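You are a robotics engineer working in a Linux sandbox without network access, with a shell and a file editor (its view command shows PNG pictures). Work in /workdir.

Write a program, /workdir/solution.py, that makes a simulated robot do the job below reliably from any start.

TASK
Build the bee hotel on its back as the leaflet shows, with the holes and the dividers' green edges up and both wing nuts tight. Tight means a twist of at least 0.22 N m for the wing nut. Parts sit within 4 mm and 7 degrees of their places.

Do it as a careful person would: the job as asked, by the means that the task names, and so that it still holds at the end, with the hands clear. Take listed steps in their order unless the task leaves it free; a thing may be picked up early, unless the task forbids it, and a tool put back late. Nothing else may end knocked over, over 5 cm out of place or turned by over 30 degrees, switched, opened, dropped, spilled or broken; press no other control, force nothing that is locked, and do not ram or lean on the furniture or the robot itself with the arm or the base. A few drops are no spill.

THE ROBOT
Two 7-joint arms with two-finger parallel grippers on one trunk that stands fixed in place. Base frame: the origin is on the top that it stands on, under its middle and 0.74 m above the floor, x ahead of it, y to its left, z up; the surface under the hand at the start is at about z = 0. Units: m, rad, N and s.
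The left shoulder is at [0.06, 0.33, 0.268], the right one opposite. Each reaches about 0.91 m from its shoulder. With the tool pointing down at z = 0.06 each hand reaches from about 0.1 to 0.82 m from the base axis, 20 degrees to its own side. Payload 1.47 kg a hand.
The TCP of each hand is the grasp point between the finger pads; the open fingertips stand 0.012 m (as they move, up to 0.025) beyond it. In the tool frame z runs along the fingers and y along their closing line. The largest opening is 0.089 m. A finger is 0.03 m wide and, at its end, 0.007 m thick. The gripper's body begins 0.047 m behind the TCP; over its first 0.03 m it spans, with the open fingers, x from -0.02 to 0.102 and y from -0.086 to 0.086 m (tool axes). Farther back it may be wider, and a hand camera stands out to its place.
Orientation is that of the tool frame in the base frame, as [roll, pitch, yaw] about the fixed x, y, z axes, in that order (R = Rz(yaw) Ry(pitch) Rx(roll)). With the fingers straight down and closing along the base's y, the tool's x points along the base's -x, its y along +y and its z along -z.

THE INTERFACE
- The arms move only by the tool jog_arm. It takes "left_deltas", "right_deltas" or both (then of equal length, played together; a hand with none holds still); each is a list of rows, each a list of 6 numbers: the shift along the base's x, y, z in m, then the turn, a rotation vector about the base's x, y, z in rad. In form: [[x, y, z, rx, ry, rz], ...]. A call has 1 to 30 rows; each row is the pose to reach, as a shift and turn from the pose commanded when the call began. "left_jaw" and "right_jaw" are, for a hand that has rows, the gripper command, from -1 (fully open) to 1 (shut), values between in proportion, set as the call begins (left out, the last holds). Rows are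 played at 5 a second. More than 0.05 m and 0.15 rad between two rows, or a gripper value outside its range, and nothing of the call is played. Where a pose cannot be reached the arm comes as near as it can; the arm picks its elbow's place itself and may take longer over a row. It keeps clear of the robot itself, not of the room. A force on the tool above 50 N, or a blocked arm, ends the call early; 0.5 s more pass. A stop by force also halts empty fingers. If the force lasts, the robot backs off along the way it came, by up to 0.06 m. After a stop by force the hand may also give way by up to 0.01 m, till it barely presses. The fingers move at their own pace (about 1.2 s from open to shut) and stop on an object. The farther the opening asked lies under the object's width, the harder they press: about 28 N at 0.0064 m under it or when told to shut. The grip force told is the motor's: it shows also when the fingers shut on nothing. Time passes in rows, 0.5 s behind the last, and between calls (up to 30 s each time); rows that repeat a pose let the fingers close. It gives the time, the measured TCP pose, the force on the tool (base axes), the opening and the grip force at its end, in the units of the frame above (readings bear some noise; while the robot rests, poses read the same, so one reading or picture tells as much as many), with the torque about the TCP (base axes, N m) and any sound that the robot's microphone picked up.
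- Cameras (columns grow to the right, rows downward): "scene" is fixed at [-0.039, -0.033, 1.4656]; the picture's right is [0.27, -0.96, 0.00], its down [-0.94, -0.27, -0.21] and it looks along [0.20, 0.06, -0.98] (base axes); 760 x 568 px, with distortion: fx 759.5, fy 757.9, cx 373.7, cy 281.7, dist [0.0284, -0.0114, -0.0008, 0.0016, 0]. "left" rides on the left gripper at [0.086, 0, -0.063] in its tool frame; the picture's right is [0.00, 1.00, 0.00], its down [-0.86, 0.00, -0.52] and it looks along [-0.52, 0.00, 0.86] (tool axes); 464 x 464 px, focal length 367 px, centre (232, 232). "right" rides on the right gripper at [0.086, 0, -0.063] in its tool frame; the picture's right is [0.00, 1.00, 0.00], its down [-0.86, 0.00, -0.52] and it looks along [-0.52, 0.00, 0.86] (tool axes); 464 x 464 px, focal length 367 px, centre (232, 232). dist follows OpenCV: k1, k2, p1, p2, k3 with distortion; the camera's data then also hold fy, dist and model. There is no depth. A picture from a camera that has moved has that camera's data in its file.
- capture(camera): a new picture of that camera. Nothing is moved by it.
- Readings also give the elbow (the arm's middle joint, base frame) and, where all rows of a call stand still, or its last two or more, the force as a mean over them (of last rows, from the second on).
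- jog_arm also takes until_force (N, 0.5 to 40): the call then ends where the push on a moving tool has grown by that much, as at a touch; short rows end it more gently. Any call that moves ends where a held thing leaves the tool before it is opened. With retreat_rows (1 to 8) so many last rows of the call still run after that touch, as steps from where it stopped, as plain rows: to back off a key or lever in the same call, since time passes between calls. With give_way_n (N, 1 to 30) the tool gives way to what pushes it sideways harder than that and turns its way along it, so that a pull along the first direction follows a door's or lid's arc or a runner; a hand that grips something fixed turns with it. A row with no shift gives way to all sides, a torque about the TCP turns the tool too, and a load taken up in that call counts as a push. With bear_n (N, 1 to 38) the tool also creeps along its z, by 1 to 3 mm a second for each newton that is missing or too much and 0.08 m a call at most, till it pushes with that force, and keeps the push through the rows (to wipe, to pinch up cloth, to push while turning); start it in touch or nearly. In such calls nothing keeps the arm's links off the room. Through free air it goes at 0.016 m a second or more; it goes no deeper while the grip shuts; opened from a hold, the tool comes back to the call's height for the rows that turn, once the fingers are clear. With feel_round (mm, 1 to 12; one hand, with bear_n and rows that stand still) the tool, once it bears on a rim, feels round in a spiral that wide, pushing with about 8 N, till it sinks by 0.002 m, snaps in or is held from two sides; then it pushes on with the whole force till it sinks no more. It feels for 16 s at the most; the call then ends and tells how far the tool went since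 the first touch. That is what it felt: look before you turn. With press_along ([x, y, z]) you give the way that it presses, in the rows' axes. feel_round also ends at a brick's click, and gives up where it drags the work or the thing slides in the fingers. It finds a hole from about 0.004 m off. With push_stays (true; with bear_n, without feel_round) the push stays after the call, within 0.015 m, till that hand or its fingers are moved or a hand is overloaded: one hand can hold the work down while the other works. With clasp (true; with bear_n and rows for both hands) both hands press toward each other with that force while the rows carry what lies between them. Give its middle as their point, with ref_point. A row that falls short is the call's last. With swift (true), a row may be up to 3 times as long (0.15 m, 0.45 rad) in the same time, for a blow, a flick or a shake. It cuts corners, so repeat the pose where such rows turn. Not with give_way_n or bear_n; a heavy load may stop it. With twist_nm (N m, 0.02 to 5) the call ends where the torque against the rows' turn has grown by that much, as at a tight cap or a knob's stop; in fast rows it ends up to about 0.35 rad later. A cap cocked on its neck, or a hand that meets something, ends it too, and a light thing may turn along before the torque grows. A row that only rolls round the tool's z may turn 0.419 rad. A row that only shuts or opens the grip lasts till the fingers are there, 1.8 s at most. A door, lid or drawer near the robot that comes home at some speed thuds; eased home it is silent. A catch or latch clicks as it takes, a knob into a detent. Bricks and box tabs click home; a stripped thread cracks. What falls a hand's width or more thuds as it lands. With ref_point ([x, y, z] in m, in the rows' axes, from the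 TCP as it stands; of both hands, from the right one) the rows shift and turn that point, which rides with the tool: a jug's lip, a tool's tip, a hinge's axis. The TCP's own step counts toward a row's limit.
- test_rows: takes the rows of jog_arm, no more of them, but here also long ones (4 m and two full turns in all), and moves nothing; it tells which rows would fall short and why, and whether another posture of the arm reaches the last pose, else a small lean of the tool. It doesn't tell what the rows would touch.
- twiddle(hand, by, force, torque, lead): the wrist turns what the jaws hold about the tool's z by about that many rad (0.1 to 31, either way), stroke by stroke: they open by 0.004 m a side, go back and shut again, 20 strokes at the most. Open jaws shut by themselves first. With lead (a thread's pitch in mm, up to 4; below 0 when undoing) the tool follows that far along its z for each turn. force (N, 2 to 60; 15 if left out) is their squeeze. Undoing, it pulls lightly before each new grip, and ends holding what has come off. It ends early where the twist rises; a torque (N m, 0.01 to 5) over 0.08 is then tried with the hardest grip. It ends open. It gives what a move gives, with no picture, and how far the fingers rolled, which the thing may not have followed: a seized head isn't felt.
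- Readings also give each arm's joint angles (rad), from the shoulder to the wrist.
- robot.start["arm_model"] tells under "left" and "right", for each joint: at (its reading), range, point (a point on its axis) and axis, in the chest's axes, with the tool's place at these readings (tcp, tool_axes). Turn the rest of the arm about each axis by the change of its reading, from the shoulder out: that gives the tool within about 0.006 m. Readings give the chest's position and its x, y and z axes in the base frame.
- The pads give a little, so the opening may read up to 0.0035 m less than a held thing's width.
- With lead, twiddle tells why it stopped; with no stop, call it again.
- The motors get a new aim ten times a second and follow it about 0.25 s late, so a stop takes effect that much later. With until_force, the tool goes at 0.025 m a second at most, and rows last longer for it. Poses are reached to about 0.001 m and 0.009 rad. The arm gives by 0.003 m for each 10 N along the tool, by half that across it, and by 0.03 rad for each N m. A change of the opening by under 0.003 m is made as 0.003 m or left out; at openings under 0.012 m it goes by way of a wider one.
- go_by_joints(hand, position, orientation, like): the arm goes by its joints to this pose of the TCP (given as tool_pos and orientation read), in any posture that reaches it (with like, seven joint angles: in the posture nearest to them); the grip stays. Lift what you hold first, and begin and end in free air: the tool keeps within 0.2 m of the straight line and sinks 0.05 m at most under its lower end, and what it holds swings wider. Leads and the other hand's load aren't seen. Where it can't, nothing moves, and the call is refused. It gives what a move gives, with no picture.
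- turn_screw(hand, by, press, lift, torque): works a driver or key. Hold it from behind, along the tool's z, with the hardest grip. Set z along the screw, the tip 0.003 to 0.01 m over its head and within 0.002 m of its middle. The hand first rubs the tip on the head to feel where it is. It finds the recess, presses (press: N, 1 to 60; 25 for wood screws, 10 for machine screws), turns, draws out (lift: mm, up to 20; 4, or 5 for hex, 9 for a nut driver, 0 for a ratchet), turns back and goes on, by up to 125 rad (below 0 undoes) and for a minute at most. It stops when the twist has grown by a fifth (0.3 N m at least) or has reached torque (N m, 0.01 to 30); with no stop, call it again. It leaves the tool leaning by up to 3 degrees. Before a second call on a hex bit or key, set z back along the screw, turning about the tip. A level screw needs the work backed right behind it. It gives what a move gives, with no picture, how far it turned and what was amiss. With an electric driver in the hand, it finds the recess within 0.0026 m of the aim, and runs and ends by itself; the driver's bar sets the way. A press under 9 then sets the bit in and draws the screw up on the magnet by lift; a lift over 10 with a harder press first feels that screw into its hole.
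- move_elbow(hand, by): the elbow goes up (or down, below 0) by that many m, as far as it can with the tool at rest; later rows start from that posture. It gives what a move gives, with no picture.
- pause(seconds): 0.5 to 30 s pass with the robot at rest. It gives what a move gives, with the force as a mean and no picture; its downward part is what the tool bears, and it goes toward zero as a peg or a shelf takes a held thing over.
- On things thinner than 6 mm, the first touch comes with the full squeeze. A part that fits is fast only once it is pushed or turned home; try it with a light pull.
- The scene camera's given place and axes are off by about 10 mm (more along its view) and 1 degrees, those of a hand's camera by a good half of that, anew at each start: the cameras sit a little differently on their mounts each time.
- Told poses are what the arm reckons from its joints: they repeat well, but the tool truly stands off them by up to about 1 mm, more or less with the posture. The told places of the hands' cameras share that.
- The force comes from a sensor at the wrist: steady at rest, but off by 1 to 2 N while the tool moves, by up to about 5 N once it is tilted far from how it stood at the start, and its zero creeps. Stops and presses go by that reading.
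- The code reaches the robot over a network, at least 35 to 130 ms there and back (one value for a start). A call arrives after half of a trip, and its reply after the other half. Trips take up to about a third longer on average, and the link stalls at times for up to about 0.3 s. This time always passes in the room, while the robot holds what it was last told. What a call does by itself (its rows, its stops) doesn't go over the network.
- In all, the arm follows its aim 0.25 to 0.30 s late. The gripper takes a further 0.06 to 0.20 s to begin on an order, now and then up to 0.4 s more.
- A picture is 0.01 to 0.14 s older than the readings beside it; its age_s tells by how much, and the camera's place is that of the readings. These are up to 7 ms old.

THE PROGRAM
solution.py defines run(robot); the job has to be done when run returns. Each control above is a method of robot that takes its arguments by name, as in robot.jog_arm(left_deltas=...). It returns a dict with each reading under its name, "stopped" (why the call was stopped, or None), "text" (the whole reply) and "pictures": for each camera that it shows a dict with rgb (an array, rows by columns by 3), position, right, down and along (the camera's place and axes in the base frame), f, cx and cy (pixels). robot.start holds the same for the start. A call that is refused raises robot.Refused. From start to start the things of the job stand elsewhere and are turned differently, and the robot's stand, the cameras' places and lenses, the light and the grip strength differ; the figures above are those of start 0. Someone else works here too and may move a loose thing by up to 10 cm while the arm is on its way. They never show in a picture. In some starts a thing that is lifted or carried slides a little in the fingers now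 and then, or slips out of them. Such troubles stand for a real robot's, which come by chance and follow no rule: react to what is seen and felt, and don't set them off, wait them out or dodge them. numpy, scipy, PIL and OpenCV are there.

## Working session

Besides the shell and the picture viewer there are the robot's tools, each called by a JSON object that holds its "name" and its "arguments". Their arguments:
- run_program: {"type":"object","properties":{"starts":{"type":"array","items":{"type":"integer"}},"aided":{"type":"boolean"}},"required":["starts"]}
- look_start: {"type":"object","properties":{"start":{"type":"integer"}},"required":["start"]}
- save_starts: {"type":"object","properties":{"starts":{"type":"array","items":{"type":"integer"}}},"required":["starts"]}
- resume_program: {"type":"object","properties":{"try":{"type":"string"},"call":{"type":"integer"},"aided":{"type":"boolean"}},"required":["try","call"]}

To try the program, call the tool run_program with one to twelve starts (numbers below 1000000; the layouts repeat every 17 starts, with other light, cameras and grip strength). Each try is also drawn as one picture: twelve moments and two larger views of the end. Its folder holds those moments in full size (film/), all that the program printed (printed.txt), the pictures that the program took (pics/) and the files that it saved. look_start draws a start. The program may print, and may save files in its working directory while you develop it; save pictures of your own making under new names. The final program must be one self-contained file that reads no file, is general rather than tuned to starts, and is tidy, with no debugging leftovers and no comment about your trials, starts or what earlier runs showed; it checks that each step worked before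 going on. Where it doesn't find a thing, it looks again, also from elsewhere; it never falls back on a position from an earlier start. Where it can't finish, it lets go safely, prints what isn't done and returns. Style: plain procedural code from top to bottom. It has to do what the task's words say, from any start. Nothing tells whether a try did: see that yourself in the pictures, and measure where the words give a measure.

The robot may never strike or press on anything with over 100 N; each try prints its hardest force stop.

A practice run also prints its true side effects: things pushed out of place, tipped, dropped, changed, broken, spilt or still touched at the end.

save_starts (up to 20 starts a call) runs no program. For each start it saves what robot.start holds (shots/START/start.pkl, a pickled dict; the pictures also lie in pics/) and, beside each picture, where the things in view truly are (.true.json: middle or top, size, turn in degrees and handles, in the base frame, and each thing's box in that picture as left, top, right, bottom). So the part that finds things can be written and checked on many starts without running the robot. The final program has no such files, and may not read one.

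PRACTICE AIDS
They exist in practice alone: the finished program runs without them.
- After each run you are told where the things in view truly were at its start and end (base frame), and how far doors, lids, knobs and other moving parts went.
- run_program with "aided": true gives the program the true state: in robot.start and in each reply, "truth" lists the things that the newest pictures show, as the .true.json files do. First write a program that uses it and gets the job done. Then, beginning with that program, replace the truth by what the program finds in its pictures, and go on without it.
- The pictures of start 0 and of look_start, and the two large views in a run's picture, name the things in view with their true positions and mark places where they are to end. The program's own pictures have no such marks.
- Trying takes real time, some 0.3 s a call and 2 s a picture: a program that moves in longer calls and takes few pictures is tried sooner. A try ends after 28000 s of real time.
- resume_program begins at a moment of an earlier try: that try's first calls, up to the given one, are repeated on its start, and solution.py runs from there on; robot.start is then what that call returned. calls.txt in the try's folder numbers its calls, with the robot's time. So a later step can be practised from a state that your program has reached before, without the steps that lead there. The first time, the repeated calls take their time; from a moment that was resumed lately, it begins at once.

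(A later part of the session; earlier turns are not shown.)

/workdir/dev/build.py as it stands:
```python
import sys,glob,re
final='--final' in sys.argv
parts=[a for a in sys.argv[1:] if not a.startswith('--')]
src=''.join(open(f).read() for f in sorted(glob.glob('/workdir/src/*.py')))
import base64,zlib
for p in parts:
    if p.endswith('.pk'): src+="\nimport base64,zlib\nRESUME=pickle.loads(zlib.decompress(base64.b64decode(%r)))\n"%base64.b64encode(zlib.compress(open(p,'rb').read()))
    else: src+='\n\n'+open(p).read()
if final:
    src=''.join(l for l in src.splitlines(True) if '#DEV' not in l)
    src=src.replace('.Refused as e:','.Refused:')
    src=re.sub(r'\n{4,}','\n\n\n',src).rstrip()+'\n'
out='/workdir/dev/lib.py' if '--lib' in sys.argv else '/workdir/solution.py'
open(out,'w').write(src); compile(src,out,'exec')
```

```bash
cd /workdir; grep -v " seen " runs/048_start94/log.txt | cut -c1-190 | head -60
```

```text
438 682s checkpoint 11
527 802s drag nut on both wings left 6.14 0.05 [-0.03  -0.052  0.   ]
534 818s    dragged True 0.0159 [-31.0856 -52.3041   0.1342] [-0.2 -0.7  0.1]
539 828s    NOTE straighten right False [1.232, 0.293, -2.443, 1.972, 0.19, 1.4, -0.175]
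542 835s pick nut on both wings right cost 3.6426 at [ 0.4936 -0.163 ] lean 0.3 [0.532, 0.159, -0.323, 2.238, 0.489, 0.812, -1.918]
546 838s    near 0.032 1.0 [0.3182 0.0356] -0.0051 TRUE [ 0.3 -0.  -1. ] yaw 0.2 tilt 122
548 840s    near 0 1.0 [-0.1841  0.2561] -0.0025 TRUE [ 0.1  0.2 -1. ] yaw 0.3 tilt 122
550 842s    width 0.0375 force [-1.   0.3  0.1]
553 847s tip at 1.3 [ 0.48 -0.4 ] 0.6696 [0.311, -0.127, -0.463, 2.25, -0.068, 1.007, -1.349]
554 850s    tilted [-0.105, 0.595, -0.672, 2.14, 1.311, 1.787, -2.768] [0.2541, -0.383, 0.4881]
556 858s    stop: stopped in row 4 (right hand): the force on the tool changed by as much as was asked; the commanded pose now l
556 858s    set down [-0.0853  0.6835  2.4394] [ 0.4 -0.9  0. ]
560 865s pick standing nut right cost 0.196 at [ 0.48 -0.4 ] lean 0.0 [0.401, 0.037, -0.567, 2.375, 0.037, 0.731, -1.429]
561 865s TROUBLE the standing nut does not stand as it did
561 865s checkpoint 11
566 872s pick nut on both wings right cost 0.1595 at [ 0.4874 -0.3783] lean 0.15 [0.415, 0.099, -0.433, 2.293, -0.133, 0.806, -1.173]
570 875s    near 0.032 1.0 [-0.1046  0.0528] 0.0026 TRUE [ 0.5  0.1 -1. ] yaw 0.2 tilt 122
572 878s    near 0 0.9857 [0.2163 0.0027] -0.008 TRUE [ 0.7  0.  -1. ] yaw 0.7 tilt 122
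574 880s    width 0.0375 force [-1.5  0.6  0.9]
577 884s tip at 1.3 [ 0.48 -0.4 ] 0.6753 [0.396, -0.136, -0.546, 2.251, -0.079, 1.002, -1.34]
578 886s    tilted [-0.113, 0.637, -0.688, 2.115, 1.312, 1.826, -2.787] [0.2621, -0.3861, 0.4791]
579 893s    stop: stopped in row 29 (right hand): the force on the tool changed by as much as was asked; the commanded pose now 
579 893s    set down [ 0.2442 -0.6454  8.4556] [ 0.3 -0.6 -0.4]
583 903s pick standing nut right cost 0.3033 at [ 0.48 -0.4 ] lean 0.0 [0.304, 0.04, -0.469, 2.367, 0.024, 0.745, 1.723]
587 907s    near 0.032 0.9531 [-0.0478  0.1937] -0.0016 TRUE [ 0.7  1.1 -0.5] yaw 0.1 tilt 0
589 910s    near 0 0.9583 [-0.1696  0.142 ] 0.0009 TRUE [ 0.6  1.3 -0.5] yaw 0.1 tilt 0
591 912s    width 0.0375 force [-1.1  0.5  0.8]
593 914s    test: [0.3959 0.1196 0.1313] (row 26: the arm would meet the robot's body; short by 0.0 m and 0.157 rad; another posture of the arm reaches the last pose)
596 924s nut on -0.104 cost 0.4946
597 924s    in hand 0.7032 [ 0.6 -0.  -0. ] [0.  0.  1.3] width 0.0375 TRUE [ 0.8  0.4 -0.4] yaw 1.1 tilt 0
597 924s    case 0.8163 [-0.0839 -0.0666] -0.0643 TRUE [-0.1  0.2  0.5] yaw -0.2 tilt 0
598 926s    aimed [ 0.0217  0.0829 -0.2662] 0.983
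599 926s    in hand 0.6732 [ 0.1 -0.   0. ] [-0.   0.  -0.5] width 0.0375 TRUE [ 0.9  0.4 -0.3] yaw 0.2 tilt 0
599 926s    case 0.9185 [ 0.01   -0.0746] 0.0157 TRUE [-0.   0.2  0.5] yaw -0.2 tilt 0
600 927s    aimed [ 0.1187 -0.0044 -0.4498] 0.983
601 927s    in hand 0.6846 [-0.  0.  0.] [0.  0.  0.1] width 0.0375 TRUE [ 1.   0.4 -0.3] yaw 0.8 tilt 0
601 927s    case 0.9001 [-0.0146 -0.0325] 0.0114 TRUE [0.  0.1 0.5] yaw -0.3 tilt 0
602 928s    aimed [ 0.1927 -0.0089 -0.3333] 0.962
603 928s    in hand 0.6797 [-0. -0.  0.] [ 0.   0.  -0.6] width 0.0375 TRUE [ 1.1  0.4 -0.6] yaw 0.3 tilt 0
603 928s    case 0.9474 [0.231  0.0284] 0.0426 TRUE [0.  0.4 0.5] yaw -0.3 tilt 0
604 930s    aimed [ 0.3773  0.3055 -0.0165] 0.962
605 932s    stop: stopped in row 12 (right hand): the force on the tool changed by as much as was asked; the commanded pose now 
605 932s    touch [-0.0227  0.1055 -7.7165] [-0.2  0.5 -1.6]
607 937s    first turn [-2.2700e-02  5.5000e-03 -8.2165e+00] [-0.2 -0.1  0.1] 0.03 0.0375
608 938s    pull 1.8 0.0 [ 0.6  0.9 -5. ] 0.0375
611 940s    strokes from 1.5708
615 946s    stroke 0.58 z 103.1178 [-0.6 -0.1  0.4] 0.03 0.0 0.0033 1.335 TRUE [ 0.  -0.1 -0.6] yaw -33.4 tilt 0
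620 955s    stroke 3.14 z 103.0029 [ 0.8 -0.5  0.4] 0.01 0.0 0.0033 1.33 TRUE [ 0.  -0.1 -0.5] yaw -0.3 tilt 0
625 964s    stroke 3.14 z 102.3775 [-1.   0.3  0. ] 0.01 0.01 0.0033 1.335 TRUE [ 0.  -0.1 -0.9] yaw -0.2 tilt 0
630 973s    stroke 3.14 z 101.7525 [-1.4  0.3  0.2] 0.0 0.0 0.0033 1.333 TRUE [ 0.  -0.1 -1.3] yaw -0.2 tilt 0
635 982s    stroke 3.14 z 101.1277 [-1.2  0.2  0.2] 0.03 -0.01 0.0033 1.33 TRUE [ 0.  -0.1 -0.6] yaw 0.7 tilt 0
640 992s    stroke 3.14 z 100.5031 [-1.3  0.7 -0.1] 0.04 -0.01 0.0033 1.337 TRUE [ 0.   0.9 -1. ] yaw -0.4 tilt 0
645 1001s    stroke 3.14 z 99.8771 [-1.6  0.4  0.3] 0.01 0.0 0.0033 1.33 TRUE [ 0.  -0.1 -0.4] yaw 0.9 tilt 0
650 1010s    stroke 3.14 z 99.2531 [-1.5 -0.1  0.3] 0.01 0.0 0.0033 1.326 TRUE [ 0.   0.9 -0.8] yaw 0.6 tilt 0
655 1019s    stroke 3.15 z 98.6285 [-1.4  0.7  0. ] 0.03 0.0 0.0033 1.344 TRUE [ 0.   0.9 -1.1] yaw -0.5 tilt 0
660 1028s    stroke 3.14 z 98.0025 [-1.3  0.6  0.1] 0.01 -0.01 0.0033 1.34 TRUE [ 0.   0.9 -0.5] yaw -0.2 tilt 0
665 1038s    stroke 3.14 z 97.3775 [-1.1  0.7  0.2] 0.02 -0.01 0.0033 1.339 TRUE [ 0.   0.9 -0.9] yaw 0.8 tilt 0
670 1047s    stroke 3.15 z 96.7535 [-1.5  0.6  0. ] 0.02 -0.01 0.0033 1.34 TRUE [ 0.   0.9 -1.3] yaw -0.5 tilt 0
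675 1055s    stop: stopped in row 6 (right hand): the torque grew by the amount asked; the commanded pose is now the measured one
675 1055s    stroke 3.14 z 96.1277 [-1.5  0.1  0.8] -0.06 -0.01 0.0033 -0.572 TRUE [ 0.   0.9 -0.6] yaw -63.3 tilt 0
```

```bash
cd /workdir; python3 dev/build.py; cat dev/sum.py
```

```text
import sys,re,glob
import numpy as np
for r in sorted(sum([glob.glob(f'/workdir/runs/{a}*') for a in sys.argv[1:]],[])):
    print('==',r.split('/')[-1]); last=''; tests=0
    try: L=open(r+'/log.txt').read().splitlines()
    except: continue
    for l in L:
        w=l.split()
        if len(w)<3: continue
        if w[2]=='pick': last=' '.join(w[3:6])
        show=False
        if 'test:' in l: tests+=1
        m=re.search(r'in hand (\S+) \[(.*?)\] \[(.*?)\]',l)
        if m:
            s=float(m[1]); d=np.array(m[2].split(),float); a=np.array(m[3].split(),float)
            show= s<0.58 or abs(d).max()>1.6 or abs(a).max()>2.5
        m=re.search(r'near \S+ (\S+) \[(.*?)\]',l)
        if m: show= float(m[1])<0.5 or abs(np.array(m[2].split(),float)).max()>2
        m=re.search(r'   case (\S+) \[(.*?)\]',l)
        if m: show= float(m[1])<0.55 or abs(np.array(m[2].split(),float)).max()>3
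        m=re.search(r'sits \D+ (\S+) \[(.*?)\]',l)
        if m: show= float(m[1])<0.65 or abs(np.array(m[2].split(),float)).max()>2.5
        m=re.search(r'short by (\S+) force',l)
        if m: show= float(m[1])>1.5
        m=re.search(r'TRUE \[(.*?)\]',l)
        if m and 'stroke' not in l and 'sits' not in l and abs(np.array(m[1].split(),float)).max()>2.2: show=True
        if re.search('TROUBLE|trouble|fell short|no route|refused|NOTE',l): show=True
        if 'stop:' in l and 'as was asked' not in l and 'torque grew' not in l: show=True
        if show: print('  ',last[:12],'|',re.sub(r'\s+',' ',l)[:170])
    print('   failed tests',tests,'; last:',L[-1][:80])
```

{"name": "run_program", "arguments": {"starts": [89,98,99,100,101,102,103,104,105,106,107,108], "aided": true}}

```text
start 89: the program ran to its end; ended at 957 s after 569 calls; force stops 0; side effects: none; picture: runs/049_start89/film.png
truly, at the start (base frame, m): hotel case middle [0.387, 0.114, 0.053], turned 158.0 degrees; long divider middle [0.318, 0.35, 0.039], turned -90.0 degrees; short divider middle [0.242, 0.35, 0.039], turned -90.0 degrees; short divider middle [0.28, 0.35, 0.039], turned -90.0 degrees; drilled block middle [0.231, -0.113, 0.033], turned 54.0 degrees; drilled block middle [0.457, -0.075, 0.033], turned -140.0 degrees; drilled log middle [0.407, -0.195, 0.033], turned 75.0 degrees; drilled log middle [0.169, -0.295, 0.033], turned -24.0 degrees; cane bundle middle [0.389, -0.369, 0.033], turned -137.0 degrees; cane bundle middle [0.498, -0.281, 0.033], turned 142.0 degrees; mesh guard middle [0.496, 0.403, 0.01], turned -98.0 degrees; wing nut middle [0.259, -0.269, 0.008], turned 48.0 degrees; wing nut middle [0.158, 0.037, 0.008], turned -101.0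 degrees; leaflet middle [0.648, 0.052, 0.133], turned -90.0 degrees
truly, at the end (base frame, m): hotel case middle [0.388, 0.115, 0.053], turned 157.0 degrees; long divider middle [0.401, 0.144, 0.041], turned 157.0 degrees; short divider middle [0.375, 0.154, 0.041], turned 67.0 degrees; short divider middle [0.427, 0.132, 0.041], turned 67.0 degrees; drilled block middle [0.441, 0.096, 0.041], turned 68.0 degrees; drilled block middle [0.359, 0.191, 0.041], turned -112.0 degrees; drilled log middle [0.463, 0.148, 0.041], turned 102.0 degrees; drilled log middle [0.34, 0.141, 0.041], turned 94.0 degrees; cane bundle middle [0.389, 0.119, 0.041], turned -84.0 degrees; cane bundle middle [0.411, 0.169, 0.041], turned -148.0 degrees; mesh guard middle [0.4, 0.143, 0.086], turned 157.0 degrees; wing nut middle [0.496, 0.104, 0.106], turned 159.0 degrees; wing nut middle [0.304, 0.184, 0.106], turned 42.0 degrees

start 98: the program ran to its end; ended at 890 s after 557 calls; force stops 0; side effects: none; picture: runs/049_start98/film.png
truly, at the start (base frame, m): hotel case middle [0.351, 0.059, 0.053], turned -89.0 degrees; long divider middle [0.318, 0.3, 0.039], turned -90.0 degrees; short divider middle [0.242, 0.3, 0.039], turned -90.0 degrees; short divider middle [0.28, 0.3, 0.039], turned -90.0 degrees; drilled block middle [0.407, -0.156, 0.033], turned -99.0 degrees; drilled block middle [0.49, -0.137, 0.033], turned 160.0 degrees; drilled log middle [0.346, -0.31, 0.033], turned 121.0 degrees; drilled log middle [0.12, -0.162, 0.033], turned -58.0 degrees; cane bundle middle [0.264, -0.38, 0.033], turned -38.0 degrees; cane bundle middle [0.326, -0.133, 0.033], turned 174.0 degrees; mesh guard middle [0.571, 0.414, 0.01], turned 33.0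 degrees; wing nut middle [0.43, -0.264, 0.008], turned 44.0 degrees; wing nut middle [0.16, -0.023, 0.008], turned 41.0 degrees; leaflet middle [0.654, 0.0, 0.133], turned -85.0 degrees
truly, at the end (base frame, m): hotel case middle [0.35, 0.057, 0.053], turned -89.0 degrees; long divider middle [0.319, 0.057, 0.041], turned -89.0 degrees; short divider middle [0.319, 0.028, 0.041], turned -179.0 degrees; short divider middle [0.319, 0.085, 0.041], turned 1.0 degrees; drilled block middle [0.291, 0.001, 0.041], turned 1.0 degrees; drilled block middle [0.346, 0.113, 0.041], turned -88.0 degrees; drilled log middle [0.29, 0.112, 0.041], turned -145.0 degrees; drilled log middle [0.349, 0.001, 0.041], turned -33.0 degrees; cane bundle middle [0.292, 0.055, 0.041], turned 25.0 degrees; cane bundle middle [0.347, 0.056, 0.041], turned 155.0 degrees; mesh guard middle [0.319, 0.057, 0.086], turned -90.0 degrees; wing nut middle [0.317, 0.161, 0.106], turned -48.0 degrees; wing nut middle [0.32, -0.047, 0.106], turned 67.0 degrees

start 99: the program ran to its end; ended at 1123 s after 707 calls; force stops 0; side effects: none; picture: runs/049_start99/film.png
truly, at the start (base frame, m): hotel case middle [0.383, -0.103, 0.053], turned 75.0 degrees; long divider middle [0.318, 0.2, 0.039], turned -90.0 degrees; short divider middle [0.242, 0.2, 0.039], turned -90.0 degrees; short divider middle [0.28, 0.2, 0.039], turned -90.0 degrees; drilled block middle [0.132, -0.129, 0.033], turned -65.0 degrees; drilled block middle [0.322, -0.291, 0.033], turned -153.0 degrees; drilled log middle [0.269, -0.43, 0.033], turned 175.0 degrees; drilled log middle [0.495, -0.374, 0.033], turned 44.0 degrees; cane bundle middle [0.514, -0.475, 0.033], turned 70.0 degrees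; mesh guard middle [0.433, 0.22, 0.01], turned -82.0 degrees; wing nut middle [0.336, -0.378, 0.008], turned 132.0 degrees; wing nut middle [0.381, -0.481, 0.008], turned -58.0 degrees; leaflet middle [0.664, -0.078, 0.133], turned -94.0 degrees
truly, at the end (base frame, m): hotel case middle [0.38, -0.103, 0.053], turned 76.0 degrees; long divider middle [0.41, -0.112, 0.041], turned -104.0 degrees; short divider middle [0.417, -0.084, 0.041], turned 166.0 degrees; short divider middle [0.404, -0.138, 0.041], turned -14.0 degrees; drilled block middle [0.45, -0.063, 0.041], turned -104.0 degrees; drilled block middle [0.371, -0.158, 0.041], turned 166.0 degrees; drilled log middle [0.398, -0.05, 0.041], turned -98.0 degrees; cane bundle middle [0.438, -0.117, 0.041], turned 71.0 degrees; cane bundle middle [0.383, -0.105, 0.041], turned 136.0 degrees; mesh guard middle [0.411, -0.111, 0.086], turned -103.0 degrees; wing nut middle [0.435, -0.01, 0.106], turned -14.0 degrees; wing nut middle [0.386, -0.212, 0.106], turned 111.0 degrees

start 100: the program ran to its end; ended at 955 s after 559 calls; force stops 0; side effects: none; picture: runs/049_start100/film.png
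truly, at the start (base frame, m): hotel case middle [0.312, 0.042, 0.053], turned -176.0 degrees; long divider middle [0.268, 0.3, 0.039], turned -90.0 degrees; short divider middle [0.192, 0.3, 0.039], turned -90.0 degrees; short divider middle [0.23, 0.3, 0.039], turned -90.0 degrees; drilled block middle [0.228, -0.353, 0.033], turned 57.0 degrees; drilled block middle [0.344, -0.155, 0.033], turned -79.0 degrees; drilled log middle [0.419, -0.106, 0.033], turned 90.0 degrees; drilled log middle [0.136, -0.16, 0.033], turned 180.0 degrees; cane bundle middle [0.407, -0.302, 0.033], turned -172.0 degrees; cane bundle middle [0.314, -0.275, 0.033], turned 9.0 degrees; mesh guard middle [0.396, 0.321, 0.01], turned 95.0 degrees; wing nut middle [0.263, -0.181, 0.008], turned -51.0 degrees; wing nut middle [0.11, 0.087, 0.008], turned 160.0 degrees; leaflet middle [0.609, 0.143, 0.133], turned -92.0 degrees
truly, at the end (base frame, m): hotel case middle [0.312, 0.044, 0.053], turned -176.0 degrees; long divider middle [0.31, 0.075, 0.041], turned -176.0 degrees; short divider middle [0.282, 0.073, 0.041], turned 94.0 degrees; short divider middle [0.338, 0.077, 0.041], turned 94.0 degrees; drilled block middle [0.367, 0.051, 0.041], turned 94.0 degrees; drilled block middle [0.253, 0.1, 0.041], turned 4.0 degrees; drilled log middle [0.364, 0.106, 0.041], turned 60.0 degrees; drilled log middle [0.255, 0.042, 0.041], turned -111.0 degrees; cane bundle middle [0.311, 0.046, 0.041], turned -116.0 degrees; cane bundle middle [0.307, 0.103, 0.041], turned 64.0 degrees; mesh guard middle [0.31, 0.075, 0.086], turned -176.0 degrees; wing nut middle [0.414, 0.082, 0.106], turned -115.0 degrees; wing nut middle [0.206, 0.068, 0.106], turned 97.0 degrees

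start 101: the program ran to its end; ended at 980 s after 596 calls; force stops 0; side effects: none; picture: runs/049_start101/film.png
truly, at the start (base frame, m): hotel case middle [0.225, -0.045, 0.053], turned -58.0 degrees; long divider middle [0.318, 0.25, 0.039], turned -90.0 degrees; short divider middle [0.242, 0.25, 0.039], turned -90.0 degrees; short divider middle [0.28, 0.25, 0.039], turned -90.0 degrees; drilled block middle [0.439, -0.009, 0.033], turned -56.0 degrees; drilled block middle [0.171, -0.263, 0.033], turned 50.0 degrees; drilled log middle [0.472, -0.179, 0.033], turned 104.0 degrees; drilled log middle [0.488, -0.312, 0.033], turned 91.0 degrees; cane bundle middle [0.393, -0.388, 0.033], turned 171.0 degrees; cane bundle middle [0.388, -0.245, 0.033], turned 49.0 degrees; mesh guard middle [0.563, 0.295, 0.01], turned 2.0 degrees; wing nut middle [0.461, -0.074, 0.008], turned -19.0 degrees; wing nut middle [0.288, -0.296, 0.008], turned 64.0 degrees; leaflet middle [0.656, -0.043, 0.133], turned -90.0 degrees
truly, at the end (base frame, m): hotel case middle [0.225, -0.046, 0.053], turned -59.0 degrees; long divider middle [0.198, -0.062, 0.041], turned -60.0 degrees; short divider middle [0.184, -0.038, 0.041], turned 30.0 degrees; short divider middle [0.213, -0.086, 0.041], turned -150.0 degrees; drilled block middle [0.203, -0.124, 0.041], turned -60.0 degrees; drilled block middle [0.194, 0.0, 0.041], turned -58.0 degrees; drilled log middle [0.252, -0.096, 0.041], turned 56.0 degrees; drilled log middle [0.146, -0.028, 0.041], turned -179.0 degrees; cane bundle middle [0.222, -0.048, 0.041], turned -119.0 degrees; cane bundle middle [0.172, -0.076, 0.041], turned 66.0 degrees; mesh guard middle [0.198, -0.062, 0.086],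 turned -60.0 degrees; wing nut middle [0.251, -0.152, 0.106], turned 86.0 degrees; wing nut middle [0.145, 0.027, 0.106], turned 5.0 degrees

start 102: the program ran to its end; ended at 897 s after 561 calls; force stops 0; side effects: none; picture: runs/049_start102/film.png
truly, at the start (base frame, m): hotel case middle [0.408, 0.051, 0.053], turned -87.0 degrees; long divider middle [0.318, 0.35, 0.039], turned -90.0 degrees; short divider middle [0.242, 0.35, 0.039], turned -90.0 degrees; short divider middle [0.28, 0.35, 0.039], turned -90.0 degrees; drilled block middle [0.203, 0.121, 0.033], turned 138.0 degrees; drilled block middle [0.512, -0.115, 0.033], turned -31.0 degrees; drilled log middle [0.254, -0.283, 0.033], turned -4.0 degrees; drilled log middle [0.364, -0.208, 0.033], turned -82.0 degrees; cane bundle middle [0.272, -0.195, 0.033], turned 85.0 degrees; cane bundle middle [0.147, -0.131, 0.033], turned -136.0 degrees; mesh guard middle [0.45, 0.432, 0.01], turned 97.0 degrees; wing nut middle [0.217, -0.047, 0.008], turned -136.0 degrees; wing nut middle [0.312, -0.359, 0.008], turned 93.0 degrees; leaflet middle [0.659, 0.16, 0.133], turned -88.0 degrees
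truly, at the end (base frame, m): hotel case middle [0.408, 0.052, 0.053], turned -88.0 degrees; long divider middle [0.377, 0.051, 0.041], turned -88.0 degrees; short divider middle [0.378, 0.023, 0.041], turned -178.0 degrees; short divider middle [0.376, 0.078, 0.041], turned -178.0 degrees; drilled block middle [0.352, -0.005, 0.041], turned 92.0 degrees; drilled block middle [0.403, 0.108, 0.041], turned 1.0 degrees; drilled log middle [0.406, -0.006, 0.041], turned 35.0 degrees; drilled log middle [0.347, 0.105, 0.041], turned -28.0 degrees; cane bundle middle [0.405, 0.052, 0.041], turned 88.0 degrees; cane bundle middle [0.35, 0.049, 0.041], turned -151.0 degrees; mesh guard middle [0.377, 0.05, 0.086], turned -88.0 degrees; wing nut middle [0.373, 0.155, 0.106], turned -112.0 degrees; wing nut middle [0.38, -0.053, 0.106], turned -26.0 degrees

start 103: the program ran to its end; ended at 654 s after 381 calls; force stops 0; side effects: none; picture: runs/049_start103/film.png
truly, at the start (base frame, m): hotel case middle [0.353, 0.007, 0.053], turned -101.0 degrees; long divider middle [0.268, 0.3, 0.039], turned -90.0 degrees; short divider middle [0.192, 0.3, 0.039], turned -90.0 degrees; short divider middle [0.23, 0.3, 0.039], turned -90.0 degrees; drilled block middle [0.294, -0.214, 0.033], turned 20.0 degrees; drilled block middle [0.171, 0.084, 0.033], turned 130.0 degrees; drilled log middle [0.173, -0.223, 0.033], turned 126.0 degrees; drilled log middle [0.193, -0.377, 0.033], turned -101.0 degrees; cane bundle middle [0.412, -0.383, 0.033], turned 145.0 degrees; cane bundle middle [0.374, -0.248, 0.033], turned -110.0 degrees; mesh guard middle [0.497, 0.399, 0.01], turned -63.0 degrees; wing nut middle [0.076, 0.191, 0.008], turned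 -145.0 degrees; wing nut middle [0.164, 0.018, 0.008], turned -158.0 degrees; leaflet middle [0.593, 0.01, 0.133], turned -92.0 degrees
truly, at the end (base frame, m): hotel case middle [0.353, 0.007, 0.053], turned -101.0 degrees; long divider middle [0.323, 0.013, 0.041], turned -101.0 degrees; short divider middle [0.317, -0.014, 0.041], turned 169.0 degrees; short divider middle [0.328, 0.04, 0.041], turned 169.0 degrees; drilled block middle [0.285, -0.035, 0.041], turned -11.0 degrees; drilled block middle [0.361, 0.063, 0.041], turned 79.0 degrees; drilled log middle [0.338, -0.047, 0.041], turned 84.0 degrees; drilled log middle [0.307, 0.074, 0.041], turned -41.0 degrees; cane bundle middle [0.35, 0.007, 0.041], turned -166.0 degrees; cane bundle middle [0.296, 0.017, 0.041], turned -45.0 degrees; mesh guard middle [0.323, 0.013, 0.09], turned -101.0 degrees; wing nut middle [0.076, 0.191, 0.008], turned -145.0 degrees; wing nut middle [0.164, 0.018, 0.008], turned -158.0 degrees; leaflet middle [0.593, 0.01, 0.133], turned -92.0 degrees
Not finished: the guard is stuck above its place. Still to be fitted: guard, wing nut, wing nut.

start 104: the program ran to its end; ended at 956 s after 565 calls; force stops 0; side effects: none; picture: runs/049_start104/film.png
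truly, at the start (base frame, m): hotel case middle [0.361, -0.081, 0.053], turned -92.0 degrees; long divider middle [0.318, 0.15, 0.039], turned -90.0 degrees; short divider middle [0.242, 0.15, 0.039], turned -90.0 degrees; short divider middle [0.28, 0.15, 0.039], turned -90.0 degrees; drilled block middle [0.389, -0.519, 0.033], turned -117.0 degrees; drilled block middle [0.14, -0.427, 0.033], turned -59.0 degrees; drilled log middle [0.157, -0.05, 0.033], turned 64.0 degrees; drilled log middle [0.408, -0.37, 0.033], turned -149.0 degrees; cane bundle middle [0.2, -0.212, 0.033], turned 39.0 degrees; cane bundle middle [0.386, -0.263, 0.033], turned -154.0 degrees; mesh guard middle [0.434, 0.265, 0.01], turned -87.0 degrees; wing nut middle [0.268, -0.251, 0.008], turned -88.0 degrees; wing nut middle [0.268, -0.346, 0.008], turned -96.0 degrees; leaflet middle [0.646, -0.059, 0.133], turned -89.0 degrees
truly, at the end (base frame, m): hotel case middle [0.361, -0.081, 0.053], turned -93.0 degrees; long divider middle [0.33, -0.08, 0.041], turned -93.0 degrees; short divider middle [0.329, -0.107, 0.041], turned 177.0 degrees; short divider middle [0.332, -0.052, 0.041], turned -3.0 degrees; drilled block middle [0.3, -0.134, 0.041], turned -3.0 degrees; drilled block middle [0.361, -0.025, 0.041], turned 88.0 degrees; drilled log middle [0.305, -0.022, 0.041], turned 27.0 degrees; drilled log middle [0.355, -0.137, 0.041], turned -86.0 degrees; cane bundle middle [0.359, -0.081, 0.041], turned 19.0 degrees; cane bundle middle [0.303, -0.079, 0.041], turned -159.0 degrees; mesh guard middle [0.33, -0.08, 0.086], turned -93.0 degrees; wing nut middle [0.336, 0.025, 0.106], turned 0.0 degrees; wing nut middle [0.325, -0.183, 0.106], turned 71.0 degrees

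start 105: the program ran to its end; ended at 924 s after 550 calls; force stops 0; side effects: none; picture: runs/049_start105/film.png
truly, at the start (base frame, m): hotel case middle [0.4, 0.068, 0.053], turned -82.0 degrees; long divider middle [0.318, 0.35, 0.039], turned -90.0 degrees; short divider middle [0.242, 0.35, 0.039], turned -90.0 degrees; short divider middle [0.28, 0.35, 0.039], turned -90.0 degrees; drilled block middle [0.236, 0.206, 0.033], turned 67.0 degrees; drilled block middle [0.135, -0.197, 0.033], turned 11.0 degrees; drilled log middle [0.238, 0.017, 0.033], turned 19.0 degrees; drilled log middle [0.477, -0.185, 0.033], turned -131.0 degrees; cane bundle middle [0.274, -0.23, 0.033], turned -175.0 degrees; cane bundle middle [0.544, -0.325, 0.033], turned -70.0 degrees; mesh guard middle [0.434, 0.517, 0.01], turned 94.0 degrees; wing nut middle [0.382, -0.34, 0.008], turned -129.0 degrees; wing nut middle [0.166, 0.109, 0.008], turned 109.0 degrees; leaflet middle [0.655, 0.2, 0.133], turned -88.0 degrees
truly, at the end (base frame, m): hotel case middle [0.399, 0.068, 0.053], turned -82.0 degrees; long divider middle [0.369, 0.064, 0.041], turned -82.0 degrees; short divider middle [0.365, 0.091, 0.041], turned -172.0 degrees; short divider middle [0.373, 0.036, 0.041], turned -172.0 degrees; drilled block middle [0.349, 0.005, 0.041], turned 99.0 degrees; drilled block middle [0.389, 0.123, 0.041], turned -170.0 degrees; drilled log middle [0.405, 0.011, 0.041], turned 33.0 degrees; drilled log middle [0.333, 0.116, 0.041], turned -76.0 degrees; cane bundle middle [0.34, 0.06, 0.041], turned -148.0 degrees; cane bundle middle [0.396, 0.068, 0.041], turned -16.0 degrees; mesh guard middle [0.369, 0.063, 0.086], turned -82.0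 degrees; wing nut middle [0.354, 0.167, 0.106], turned -110.0 degrees; wing nut middle [0.383, -0.039, 0.106], turned 158.0 degrees

start 106: the program ran to its end; ended at 943 s after 556 calls; force stops 0; side effects: none; picture: runs/049_start106/film.png
truly, at the start (base frame, m): hotel case middle [0.387, 0.114, 0.053], turned 158.0 degrees; long divider middle [0.318, 0.35, 0.039], turned -90.0 degrees; short divider middle [0.242, 0.35, 0.039], turned -90.0 degrees; short divider middle [0.28, 0.35, 0.039], turned -90.0 degrees; drilled block middle [0.231, -0.113, 0.033], turned 54.0 degrees; drilled block middle [0.457, -0.075, 0.033], turned -140.0 degrees; drilled log middle [0.407, -0.195, 0.033], turned 75.0 degrees; drilled log middle [0.169, -0.295, 0.033], turned -24.0 degrees; cane bundle middle [0.389, -0.369, 0.033], turned -137.0 degrees; cane bundle middle [0.498, -0.281, 0.033], turned 142.0 degrees; mesh guard middle [0.496, 0.403, 0.01], turned -98.0 degrees; wing nut middle [0.259, -0.269, 0.008], turned 48.0 degrees; wing nut middle [0.158, 0.037, 0.008], turned -101.0 degrees; leaflet middle [0.648, 0.052, 0.133], turned -90.0 degrees
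truly, at the end (base frame, m): hotel case middle [0.387, 0.114, 0.053], turned 158.0 degrees; long divider middle [0.399, 0.143, 0.041], turned 158.0 degrees; short divider middle [0.373, 0.153, 0.041], turned 68.0 degrees; short divider middle [0.424, 0.133, 0.041], turned 67.0 degrees; drilled block middle [0.439, 0.096, 0.041], turned 66.0 degrees; drilled block middle [0.358, 0.19, 0.041], turned -112.0 degrees; drilled log middle [0.461, 0.148, 0.041], turned 103.0 degrees; drilled log middle [0.338, 0.14, 0.041], turned -77.0 degrees; cane bundle middle [0.388, 0.116, 0.041], turned -88.0 degrees; cane bundle middle [0.409, 0.169, 0.041], turned -148.0 degrees; mesh guard middle [0.399, 0.143, 0.086], turned 157.0 degrees; wing nut middle [0.495, 0.104, 0.106], turned 159.0 degrees; wing nut middle [0.302, 0.183, 0.106], turned 44.0 degrees

start 107: the program ran to its end; ended at 964 s after 610 calls; force stops 0; side effects: none; picture: runs/049_start107/film.png
truly, at the start (base frame, m): hotel case middle [0.278, 0.126, 0.053], turned -171.0 degrees; long divider middle [0.318, 0.35, 0.039], turned -90.0 degrees; short divider middle [0.242, 0.35, 0.039], turned -90.0 degrees; short divider middle [0.28, 0.35, 0.039], turned -90.0 degrees; drilled block middle [0.317, -0.059, 0.033], turned -163.0 degrees; drilled block middle [0.123, -0.099, 0.033], turned 147.0 degrees; drilled log middle [0.49, 0.11, 0.033], turned 173.0 degrees; drilled log middle [0.316, -0.265, 0.033], turned -174.0 degrees; cane bundle middle [0.437, -0.186, 0.033], turned 48.0 degrees; cane bundle middle [0.469, -0.033, 0.033], turned 85.0 degrees; mesh guard middle [0.56, 0.465, 0.01], turned -148.0 degrees; wing nut middle [0.405, -0.3, 0.008], turned -80.0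 degrees; wing nut middle [0.233, -0.361, 0.008], turned 43.0 degrees; leaflet middle [0.671, 0.108, 0.133], turned -92.0 degrees
truly, at the end (base frame, m): hotel case middle [0.274, 0.125, 0.053], turned -172.0 degrees; long divider middle [0.27, 0.156, 0.041], turned -172.0 degrees; short divider middle [0.242, 0.153, 0.041], turned -82.0 degrees; short divider middle [0.297, 0.161, 0.041], turned -82.0 degrees; drilled block middle [0.328, 0.136, 0.041], turned -172.0 degrees; drilled block middle [0.21, 0.175, 0.041], turned 98.0 degrees; drilled log middle [0.218, 0.12, 0.041], turned -107.0 degrees; drilled log middle [0.321, 0.192, 0.041], turned -172.0 degrees; cane bundle middle [0.274, 0.128, 0.041], turned 74.0 degrees; cane bundle middle [0.265, 0.183, 0.041], turned 122.0 degrees; mesh guard middle [0.27, 0.156, 0.086], turned -172.0 degrees; wing nut middle [0.373, 0.17, 0.106], turned 41.0 degrees; wing nut middle [0.167, 0.142, 0.106], turned 99.0 degrees

start 108: the program ran to its end; ended at 1288 s after 802 calls; force stops 0; side effects: none; picture: runs/049_start108/film.png
truly, at the start (base frame, m): hotel case middle [0.22, 0.06, 0.053], turned -13.0 degrees; long divider middle [0.318, 0.35, 0.039], turned -90.0 degrees; short divider middle [0.242, 0.35, 0.039], turned -90.0 degrees; short divider middle [0.28, 0.35, 0.039], turned -90.0 degrees; drilled block middle [0.367, -0.219, 0.033], turned 164.0 degrees; drilled block middle [0.435, -0.058, 0.033], turned 151.0 degrees; drilled log middle [0.252, -0.152, 0.033], turned 152.0 degrees; drilled log middle [0.407, -0.346, 0.033], turned 68.0 degrees; cane bundle middle [0.341, -0.128, 0.033], turned 39.0 degrees; cane bundle middle [0.23, -0.271, 0.033], turned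 -102.0 degrees; mesh guard middle [0.572, 0.469, 0.01], turned -158.0 degrees; wing nut middle [0.515, -0.225, 0.008], turned -119.0 degrees; wing nut middle [0.126, -0.122, 0.008], turned -38.0 degrees; leaflet middle [0.656, 0.134, 0.133], turned -91.0 degrees
truly, at the end (base frame, m): hotel case middle [0.22, 0.06, 0.053], turned -14.0 degrees; long divider middle [0.213, 0.03, 0.041], turned -14.0 degrees; short divider middle [0.186, 0.037, 0.041], turned 76.0 degrees; short divider middle [0.24, 0.023, 0.041], turned 75.0 degrees; drilled block middle [0.165, 0.07, 0.041], turned 75.0 degrees; drilled block middle [0.26, -0.011, 0.041], turned 77.0 degrees; drilled log middle [0.274, 0.044, 0.041], turned 102.0 degrees; drilled log middle [0.152, 0.016, 0.041], turned 163.0 degrees; cane bundle middle [0.206, 0.003, 0.041], turned 46.0 degrees; cane bundle middle [0.221, 0.056, 0.041], turned -79.0 degrees; mesh guard middle [0.214, 0.03, 0.086], turned 166.0 degrees; wing nut middle [0.314, 0.004, 0.106], turned -129.0 degrees; wing nut middle [0.112, 0.055, 0.106], turned 54.0 degrees
```

```bash
cd /workdir/dev; python3 sum.py 049 | grep -v "not recog\|straighten\|no route\|NOTE set down\|left the tool" | cut -c1-150; tail -32 ../runs/049_start103/log.txt | cut -c1-180
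```

```text
== 049_start100
   failed tests 0 ; last: 556 947s checkpoint 12
== 049_start101
   short divide | 110 200s case 0.8527 [-0.1682 -0.4165] 0.0052 TRUE [2.4 0.7 0.5] yaw -0.4 tilt 0
   block left c | 176 303s fell short [ 0.0001 -0.0004 0.0422] [ 0.0018 -0.001 -0.0048] [0.976, 0.476, 0.358, 1.906, 0.234, 0.604, 1.972]
   block left c | 180 305s fell short [-0.0002 0.0002 0.1707] [-0.002 0. 0. ] [0.976, 0.476, 0.356, 1.906, 0.234, 0.604, 1.972]
   block left c | 184 310s in hand 0.9355 [-1. 0. 1.8] [ 0. 0. -0.3] width 0.0473 TRUE [ 1.3 -0.6 0. ] yaw -0.8 tilt 0
   failed tests 8 ; last: 593 973s checkpoint 12
== 049_start102
   guard left c | 286 453s in hand 0.5704 [-0.4 -0.2 -0.2] [ 0. -0. 0.] width 0.02 TRUE [-0.6 -1. -0.4] yaw 0.2 tilt 0
   guard left c | 288 456s in hand 0.5756 [-0.1 0.3 0.5] [-0. -0. 0.] width 0.02 TRUE [-0.7 -0.3 -0.3] yaw 0.2 tilt 1
   standing nut | 321 510s near 0.032 0.0033 [ 2.0945 -3.547 ] 0.0149 TRUE [27.5 82.5 -0.5] yaw -3.9 tilt 0
   standing nut | 321 510s TROUBLE the standing nut is not between the fingers
   standing nut | 342 542s in hand 0.475 [ 0.1 -0.1 0. ] [-0. 0. 0.9] width 0.0376 TRUE [-0.2 -0.4 0.5] yaw 1.1 tilt 1
   standing nut | 344 544s in hand 0.5514 [ 0. -0. 0.] [ 0. 0. -0.] width 0.0376 TRUE [-0.3 -0.3 -0.2] yaw 1.0 tilt 1
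   standing nut | 346 546s in hand 0.5284 [-0. 0. -0.] [ 0. -0. -0.] width 0.0376 TRUE [-0.4 -0.3 -0.4] yaw 1.0 tilt 1
   standing nut | 348 547s in hand 0.5673 [0. 0.1 0. ] [-0. 0. -0.] width 0.0376 TRUE [ 0. -0.1 -0.5] yaw 0.5 tilt 1
   failed tests 1 ; last: 558 890s checkpoint 12
== 049_start103
   short divide | 103 196s in hand 0.641 [-4.2 0. 0. ] [-0. 0. 1.1] width 0.0061 TRUE [ 3.2 -0.6 -6. ] yaw -1.0 tilt 6
   short divide | 103 196s TROUBLE the short divider has slid in the fingers
   short divide | 126 230s in hand 0.955 [-2.6 0.1 0. ] [0. 0. 0.4] width 0.0061 TRUE [ 2.4 -0.6 -3.2] yaw -0.4 tilt 3
   short divide | 126 230s TROUBLE the short divider has slid in the fingers
   block left c | 195 336s case 0.4595 [0.3264 0.5456] -0.3085 TRUE [-0. -0.1 0.5] yaw 0.2 tilt 0
   block left c | 206 360s in hand 0.957 [ 0. -0. 5.6] [-0. 0. 0.] width 0.0471 TRUE [0.4 0. 0.5] yaw -0.3 tilt 1
   block left c | 208 362s case 0.5029 [0.3896 0.6196] -0.2597 TRUE [-0. 0. 0.5] yaw 0.2 tilt 0
   guard left c | 350 580s down: short by 2.3915 force [-0.8 0.8 1.1]
   guard left c | 354 584s sits guard 0.4906 [-1.4654 -0.1826] -0.3636 TRUE [ 0.8 -0.6 4. ] yaw 0.3 tilt 4
   guard left c | 360 599s NOTE pressed 2.4414
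   guard left c | 363 609s NOTE pressed 4.2414
   guard left c | 367 619s NOTE pressed 2.3414
   guard left c | 370 629s NOTE pressed 4.1414
   guard left c | 374 639s NOTE pressed 2.4414
   guard left c | 377 649s NOTE pressed 4.2414
   guard left c | 378 650s TROUBLE the guard is stuck above its place
   failed tests 0 ; last: 378 650s checkpoint 9
== 049_start104
   short divide | 107 199s down: short by 31.1864 force [-0.8 0.1 0.3]
   short divide | 117 218s NOTE pressed 0.2414
   short divide | 121 229s NOTE pressed 0.2414
   failed tests 0 ; last: 562 948s checkpoint 12
== 049_start105
   block right  | 167 295s near 0 0.9722 [0.1006 0.6405] 0.0012 TRUE [ 0.6 -2.4 0.5] yaw -0.6 tilt 0
   failed tests 1 ; last: 547 917s checkpoint 12
== 049_start106
   cane bundle  | 250 432s fell short [-0.0002 0.0007 0.0448] [0.0057 0.005 0.0003] [3.06, -0.969, -1.564, 1.611, -0.972, 1.557, 0.86]
   failed tests 0 ; last: 552 934s checkpoint 12
== 049_start107
   short divide | 119 202s in hand 1.0 [-2.4 0.1 0. ] [ 0. -0. -0.1] width 0.0061 TRUE [ 0.1 1.4 -2.8] yaw 0.2 tilt 4
   short divide | 119 202s TROUBLE the short divider has slid in the fingers
   block right  | 188 302s in hand 0.9456 [0.1 0. 2.7] [-0. 0. -0.] width 0.0473 TRUE [ 0.3 -0.4 0.4] yaw 0.3 tilt 0
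   standing nut | 363 550s TROUBLE the hand has no room to turn the wing nut
   lying nut ri | 474 741s TROUBLE the lying nut has slipped out of the fingers
   failed tests 8 ; last: 607 957s checkpoint 12
== 049_start108
   short divide | 127 235s in hand 1.0 [-3. -0. 0.] [ 0. -0. -0.3] width 0.006 TRUE [-0.5 -1.2 -3.4] yaw 0.2 tilt 4
   short divide | 127 235s TROUBLE the short divider has slid in the fingers
   short divide | 150 274s in hand 1.0 [-2.6 0.1 0. ] [ 0. -0. -0.3] width 0.006 TRUE [-0.9 -0.9 -3.8] yaw 0.2 tilt 4
   short divide | 150 274s TROUBLE the short divider has slid in the fingers
   block right  | 221 388s in hand 0.9218 [-0.3 -0. 4.3] [ 0. 0. -0.1] width 0.0473 TRUE [0.1 0.2 0.6] yaw -0.3 tilt 0
   log right co | 242 418s TROUBLE the log has slipped out of the fingers
   log right co | 259 441s in hand 0.8734 [-0.9 -0.1 4.4] [-0. 0. 2.9] width 0.0464 TRUE [ 0.5 -0.1 1.5] yaw -0.4 tilt 0
   lying log ri | 273 460s near 0.032 0.7389 [-3.1287 -0.1319] 0.0023 TRUE [0.1 0.8 0.5] yaw 89.8 tilt 90
   lying nut le | 382 634s TROUBLE the lying nut does not stand as it did
   lying nut le | 384 637s fell short [0.0007 0.0001 0.0201] [ 0.0004 -0. -0.0002] [1.339, 0.093, 0.103, 2.201, -0.012, 0.848, -0.766]
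   lying nut le | 385 638s fell short [ 0.0578 -0.0065 0.1282] [-0.002 0. 0. ] [1.337, 0.087, 0.101, 2.201, -0.01, 0.855, -0.768]
   nut on its | 395 648s TROUBLE the grip on the nut on its left wing is not as it should be
   lying nut ri | 416 686s TROUBLE the lying nut has slipped out of the fingers
   nut on its | 432 706s TROUBLE the grip on the nut on its right wing is not as it should be
   nut on its | 439 716s TROUBLE the nut on its right wing does not stand as it did
   standing nut | 476 773s in hand 0.6818 [-1.6 -0.1 0. ] [-0. -0. -4.6] width 0.0372 TRUE [-0.9 -0.2 2.1] yaw -7.1 tilt 5
   standing nut | 496 799s in hand 0.7326 [ 0.1 -0. 0. ] [0. 0. 2.8] width 0.0372 TRUE [ 0.2 -0.1 0.8] yaw -6.2 tilt 5
   standing nut | 549 869s TROUBLE the wing nut does not catch the thread
   nut on its | 672 1075s TROUBLE the nut on its left wing does not stand as it did
   standing nut | 706 1130s in hand 0.9139 [-0.7 0.2 0. ] [-0. -0. 3.4] width 0.0372 TRUE [ 0.3 -0.1 0.8] yaw 2.8 tilt 2
   failed tests 0 ; last: 798 1280s checkpoint 12
== 049_start89
   block left c | 150 273s in hand 0.8537 [ 0.2 -0. 3.1] [0. 0. 0.1] width 0.0473 TRUE [-0.4 -0. 0.5] yaw -0.1 tilt 1
   log left cos | 210 360s near 0 0.0 [0. 0.] 0.0 TRUE [ 0.6 -0.3 0.5] yaw -0.4 tilt 0
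   log left cos | 210 360s TROUBLE the log is not between the fingers
   cane bundle  | 255 433s in hand 0.914 [ 0.4 -0. 4.4] [-0. 0. 3.2] width 0.0464 TRUE [-0.4 -0.4 -1.3] yaw -0.0 tilt 0
   failed tests 0 ; last: 565 948s checkpoint 12
== 049_start98
   log right co | 217 353s in hand 0.8477 [-0.8 -0. 1.7] [ 0. 0. -0.1] width 0.0468 TRUE [0.2 1.5 1.7] yaw 0.4 tilt 0
   standing nut | 459 735s in hand 0.9194 [ 1. -0.2 0. ] [ 0. 0. -1.6] width 0.0376 TRUE [-1.6 2.7 -0.5] yaw -1.2 tilt 1
   standing nut | 461 737s in hand 0.9296 [-0. 0. 0.] [-0. -0. -0.] width 0.0376 TRUE [-1.6 3.4 -1.1] yaw -1.3 tilt 1
   standing nut | 463 738s in hand 0.9355 [ 0. -0. 0.] [ 0. 0. -0.] width 0.0376 TRUE [-1.2 2.6 -0.9] yaw -1.3 tilt 2
   standing nut | 465 740s in hand 0.927 [ 0. -0. 0.] [ 0. 0. -0.] width 0.0376 TRUE [-1.6 2.6 -0.7] yaw -1.4 tilt 1
   failed tests 2 ; last: 554 882s checkpoint 12
== 049_start99
   long divider | 81 155s in hand 1.0 [2.3 0.1 0. ] [ 0. 0. -0.1] width 0.0061 TRUE [-0.8 -3.5 -6.9] yaw 0.5 tilt 2
   long divider | 81 155s TROUBLE the long divider has slid in the fingers
   block left c | 170 287s in hand 0.8715 [-0.2 0. 5. ] [-0. -0. 0.1] width 0.0473 TRUE [-0.4 -0.1 0.5] yaw -0.3 tilt 0
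   cane bundle  | 258 418s TROUBLE the cane bundle has slipped out of the fingers
   standing nut | 362 571s near 0 0.8776 [ 0.3153 -0.7006] 0.0008 TRUE [ 0. -2.7 -0.5] yaw -0.7 tilt 0
   standing nut | 369 579s in hand 0.7436 [-1.9 -0.3 0. ] [ 0. -0. -7.8] width 0.0372 TRUE [-0.3 -0.5 1.4] yaw -8.2 tilt 5
   standing nut | 387 606s in hand 0.7261 [1.9 0.2 0. ] [-0. 0. 0.4] width 0.0372 TRUE [0.9 1.2 0.6] yaw -8.1 tilt 6
   standing nut | 389 608s in hand 0.8387 [-0.5 -0.2 -0. ] [-0. -2.7 0.3] width 0.0372 TRUE [0.8 0.2 0.4] yaw -7.8 tilt 6
   standing nut | 407 631s in hand 0.7924 [ 2.3 0. -0. ] [0. 2.8 0.4] width 0.0372 TRUE [ 0.5 1.8 -0.8] yaw -7.2 tilt 5
   standing nut | 428 657s in hand 0.7683 [-0. -0. 0.] [-0. -0. -0.] width 0.0372 TRUE [ 0.2 2.4 -0.2] yaw -7.3 tilt 5
   standing nut | 441 675s TROUBLE the wing nut does not catch the thread
   standing nut | 457 704s near 0.032 0.0242 [-3.2215 2.9359] -0.0618 TRUE [ 36.4 -44.8 -0.5] yaw 5.6 tilt 0
   standing nut | 457 704s TROUBLE the standing nut is not between the fingers
   failed tests 2 ; last: 704 1117s checkpoint 12
329 545s    case 0.8795 [-0.2284 -0.377 ] 0.0829 TRUE [ 0.2 -0.4  0.5] yaw -0.1 tilt 0
329 545s    sits cane bundle 1.0 [0.59   1.2973] -3.7194 TRUE [-0.  -0.7  0.5] yaw -0.4 tilt 0
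329 545s checkpoint 9
334 557s pick guard left cost 0.547 at [0.4979 0.3993] lean 0.0 [-0.4, 0.103, 0.3, 2.265, -0.049, 0.778, -1.175]
335 557s      seen guard 0.8338 0.8626 [0.4973 0.3984] 2.0339
338 560s    near 0.032 0.8025 [-0.1068 -0.0083] -0.0026 TRUE [-0.3  0.7  0. ] yaw 0.6 tilt 0
340 563s    near 0 0.6045 [-0.0548  0.0749] 0.0012 TRUE [-0.3  0.8  0. ] yaw 0.5 tilt 0
342 566s    width 0.0199 force [-0.6  0.5  0.7]
345 572s put guard cost 0.0699 [0. 0.] 0 0 [0.049, -0.11, 0.862, 2.292, 0.103, 0.922, -0.915]
346 572s    in hand 0.6556 [1.  0.1 0.3] [-0.  0.  0.] width 0.0199 TRUE [1.3 0.7 0.3] yaw -0.2 tilt 0
346 572s    case 0.7583 [ 0.0654 -0.5364] -0.0993 TRUE [ 0.8 -0.4  0.5] yaw -0.0 tilt 0
347 574s    aimed [ 0.0325  0.2914 -0.0997] 0.815
348 574s    in hand 0.6507 [ 0.  0. -0.] [-0.  0.  0.] width 0.0199 TRUE [0.7 0.4 1.1] yaw -0.2 tilt 0
349 576s    aimed [ 0.593   0.545  -0.0085] 0.815
350 580s    stop: stopped in row 18 (left hand): the force on the tool changed by as much as was asked; the commanded pose now l
350 580s    down: short by 2.3915 force [-0.8  0.8  1.1]
354 584s    case 0.7532 [0.0531 0.348 ] -0.0127 TRUE [ 0.4 -0.3  0.5] yaw -0.0 tilt 0
354 584s    sits guard 0.4906 [-1.4654 -0.1826] -0.3636 TRUE [ 0.8 -0.6  4. ] yaw 0.3 tilt 4
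360 599s    stop: stopped in row 4 (left hand): the force on the tool changed by as much as was asked; the commanded pose now li
360 599s    NOTE pressed 2.4414
363 609s    stop: stopped in row 30 (left hand): the force on the tool changed by as much as was asked; the commanded pose now l
363 609s    NOTE pressed 4.2414
367 619s    stop: stopped in row 3 (left hand): the force on the tool changed by as much as was asked; the commanded pose now li
367 619s    NOTE pressed 2.3414
370 629s    stop: stopped in row 30 (left hand): the force on the tool changed by as much as was asked; the commanded pose now l
370 629s    NOTE pressed 4.1414
374 639s    stop: stopped in row 3 (left hand): the force on the tool changed by as much as was asked; the commanded pose now li
374 639s    NOTE pressed 2.4414
377 649s    stop: stopped in row 30 (left hand): the force on the tool changed by as much as was asked; the commanded pose now l
377 649s    NOTE pressed 4.2414
378 650s TROUBLE the guard is stuck above its place
378 650s checkpoint 9
```

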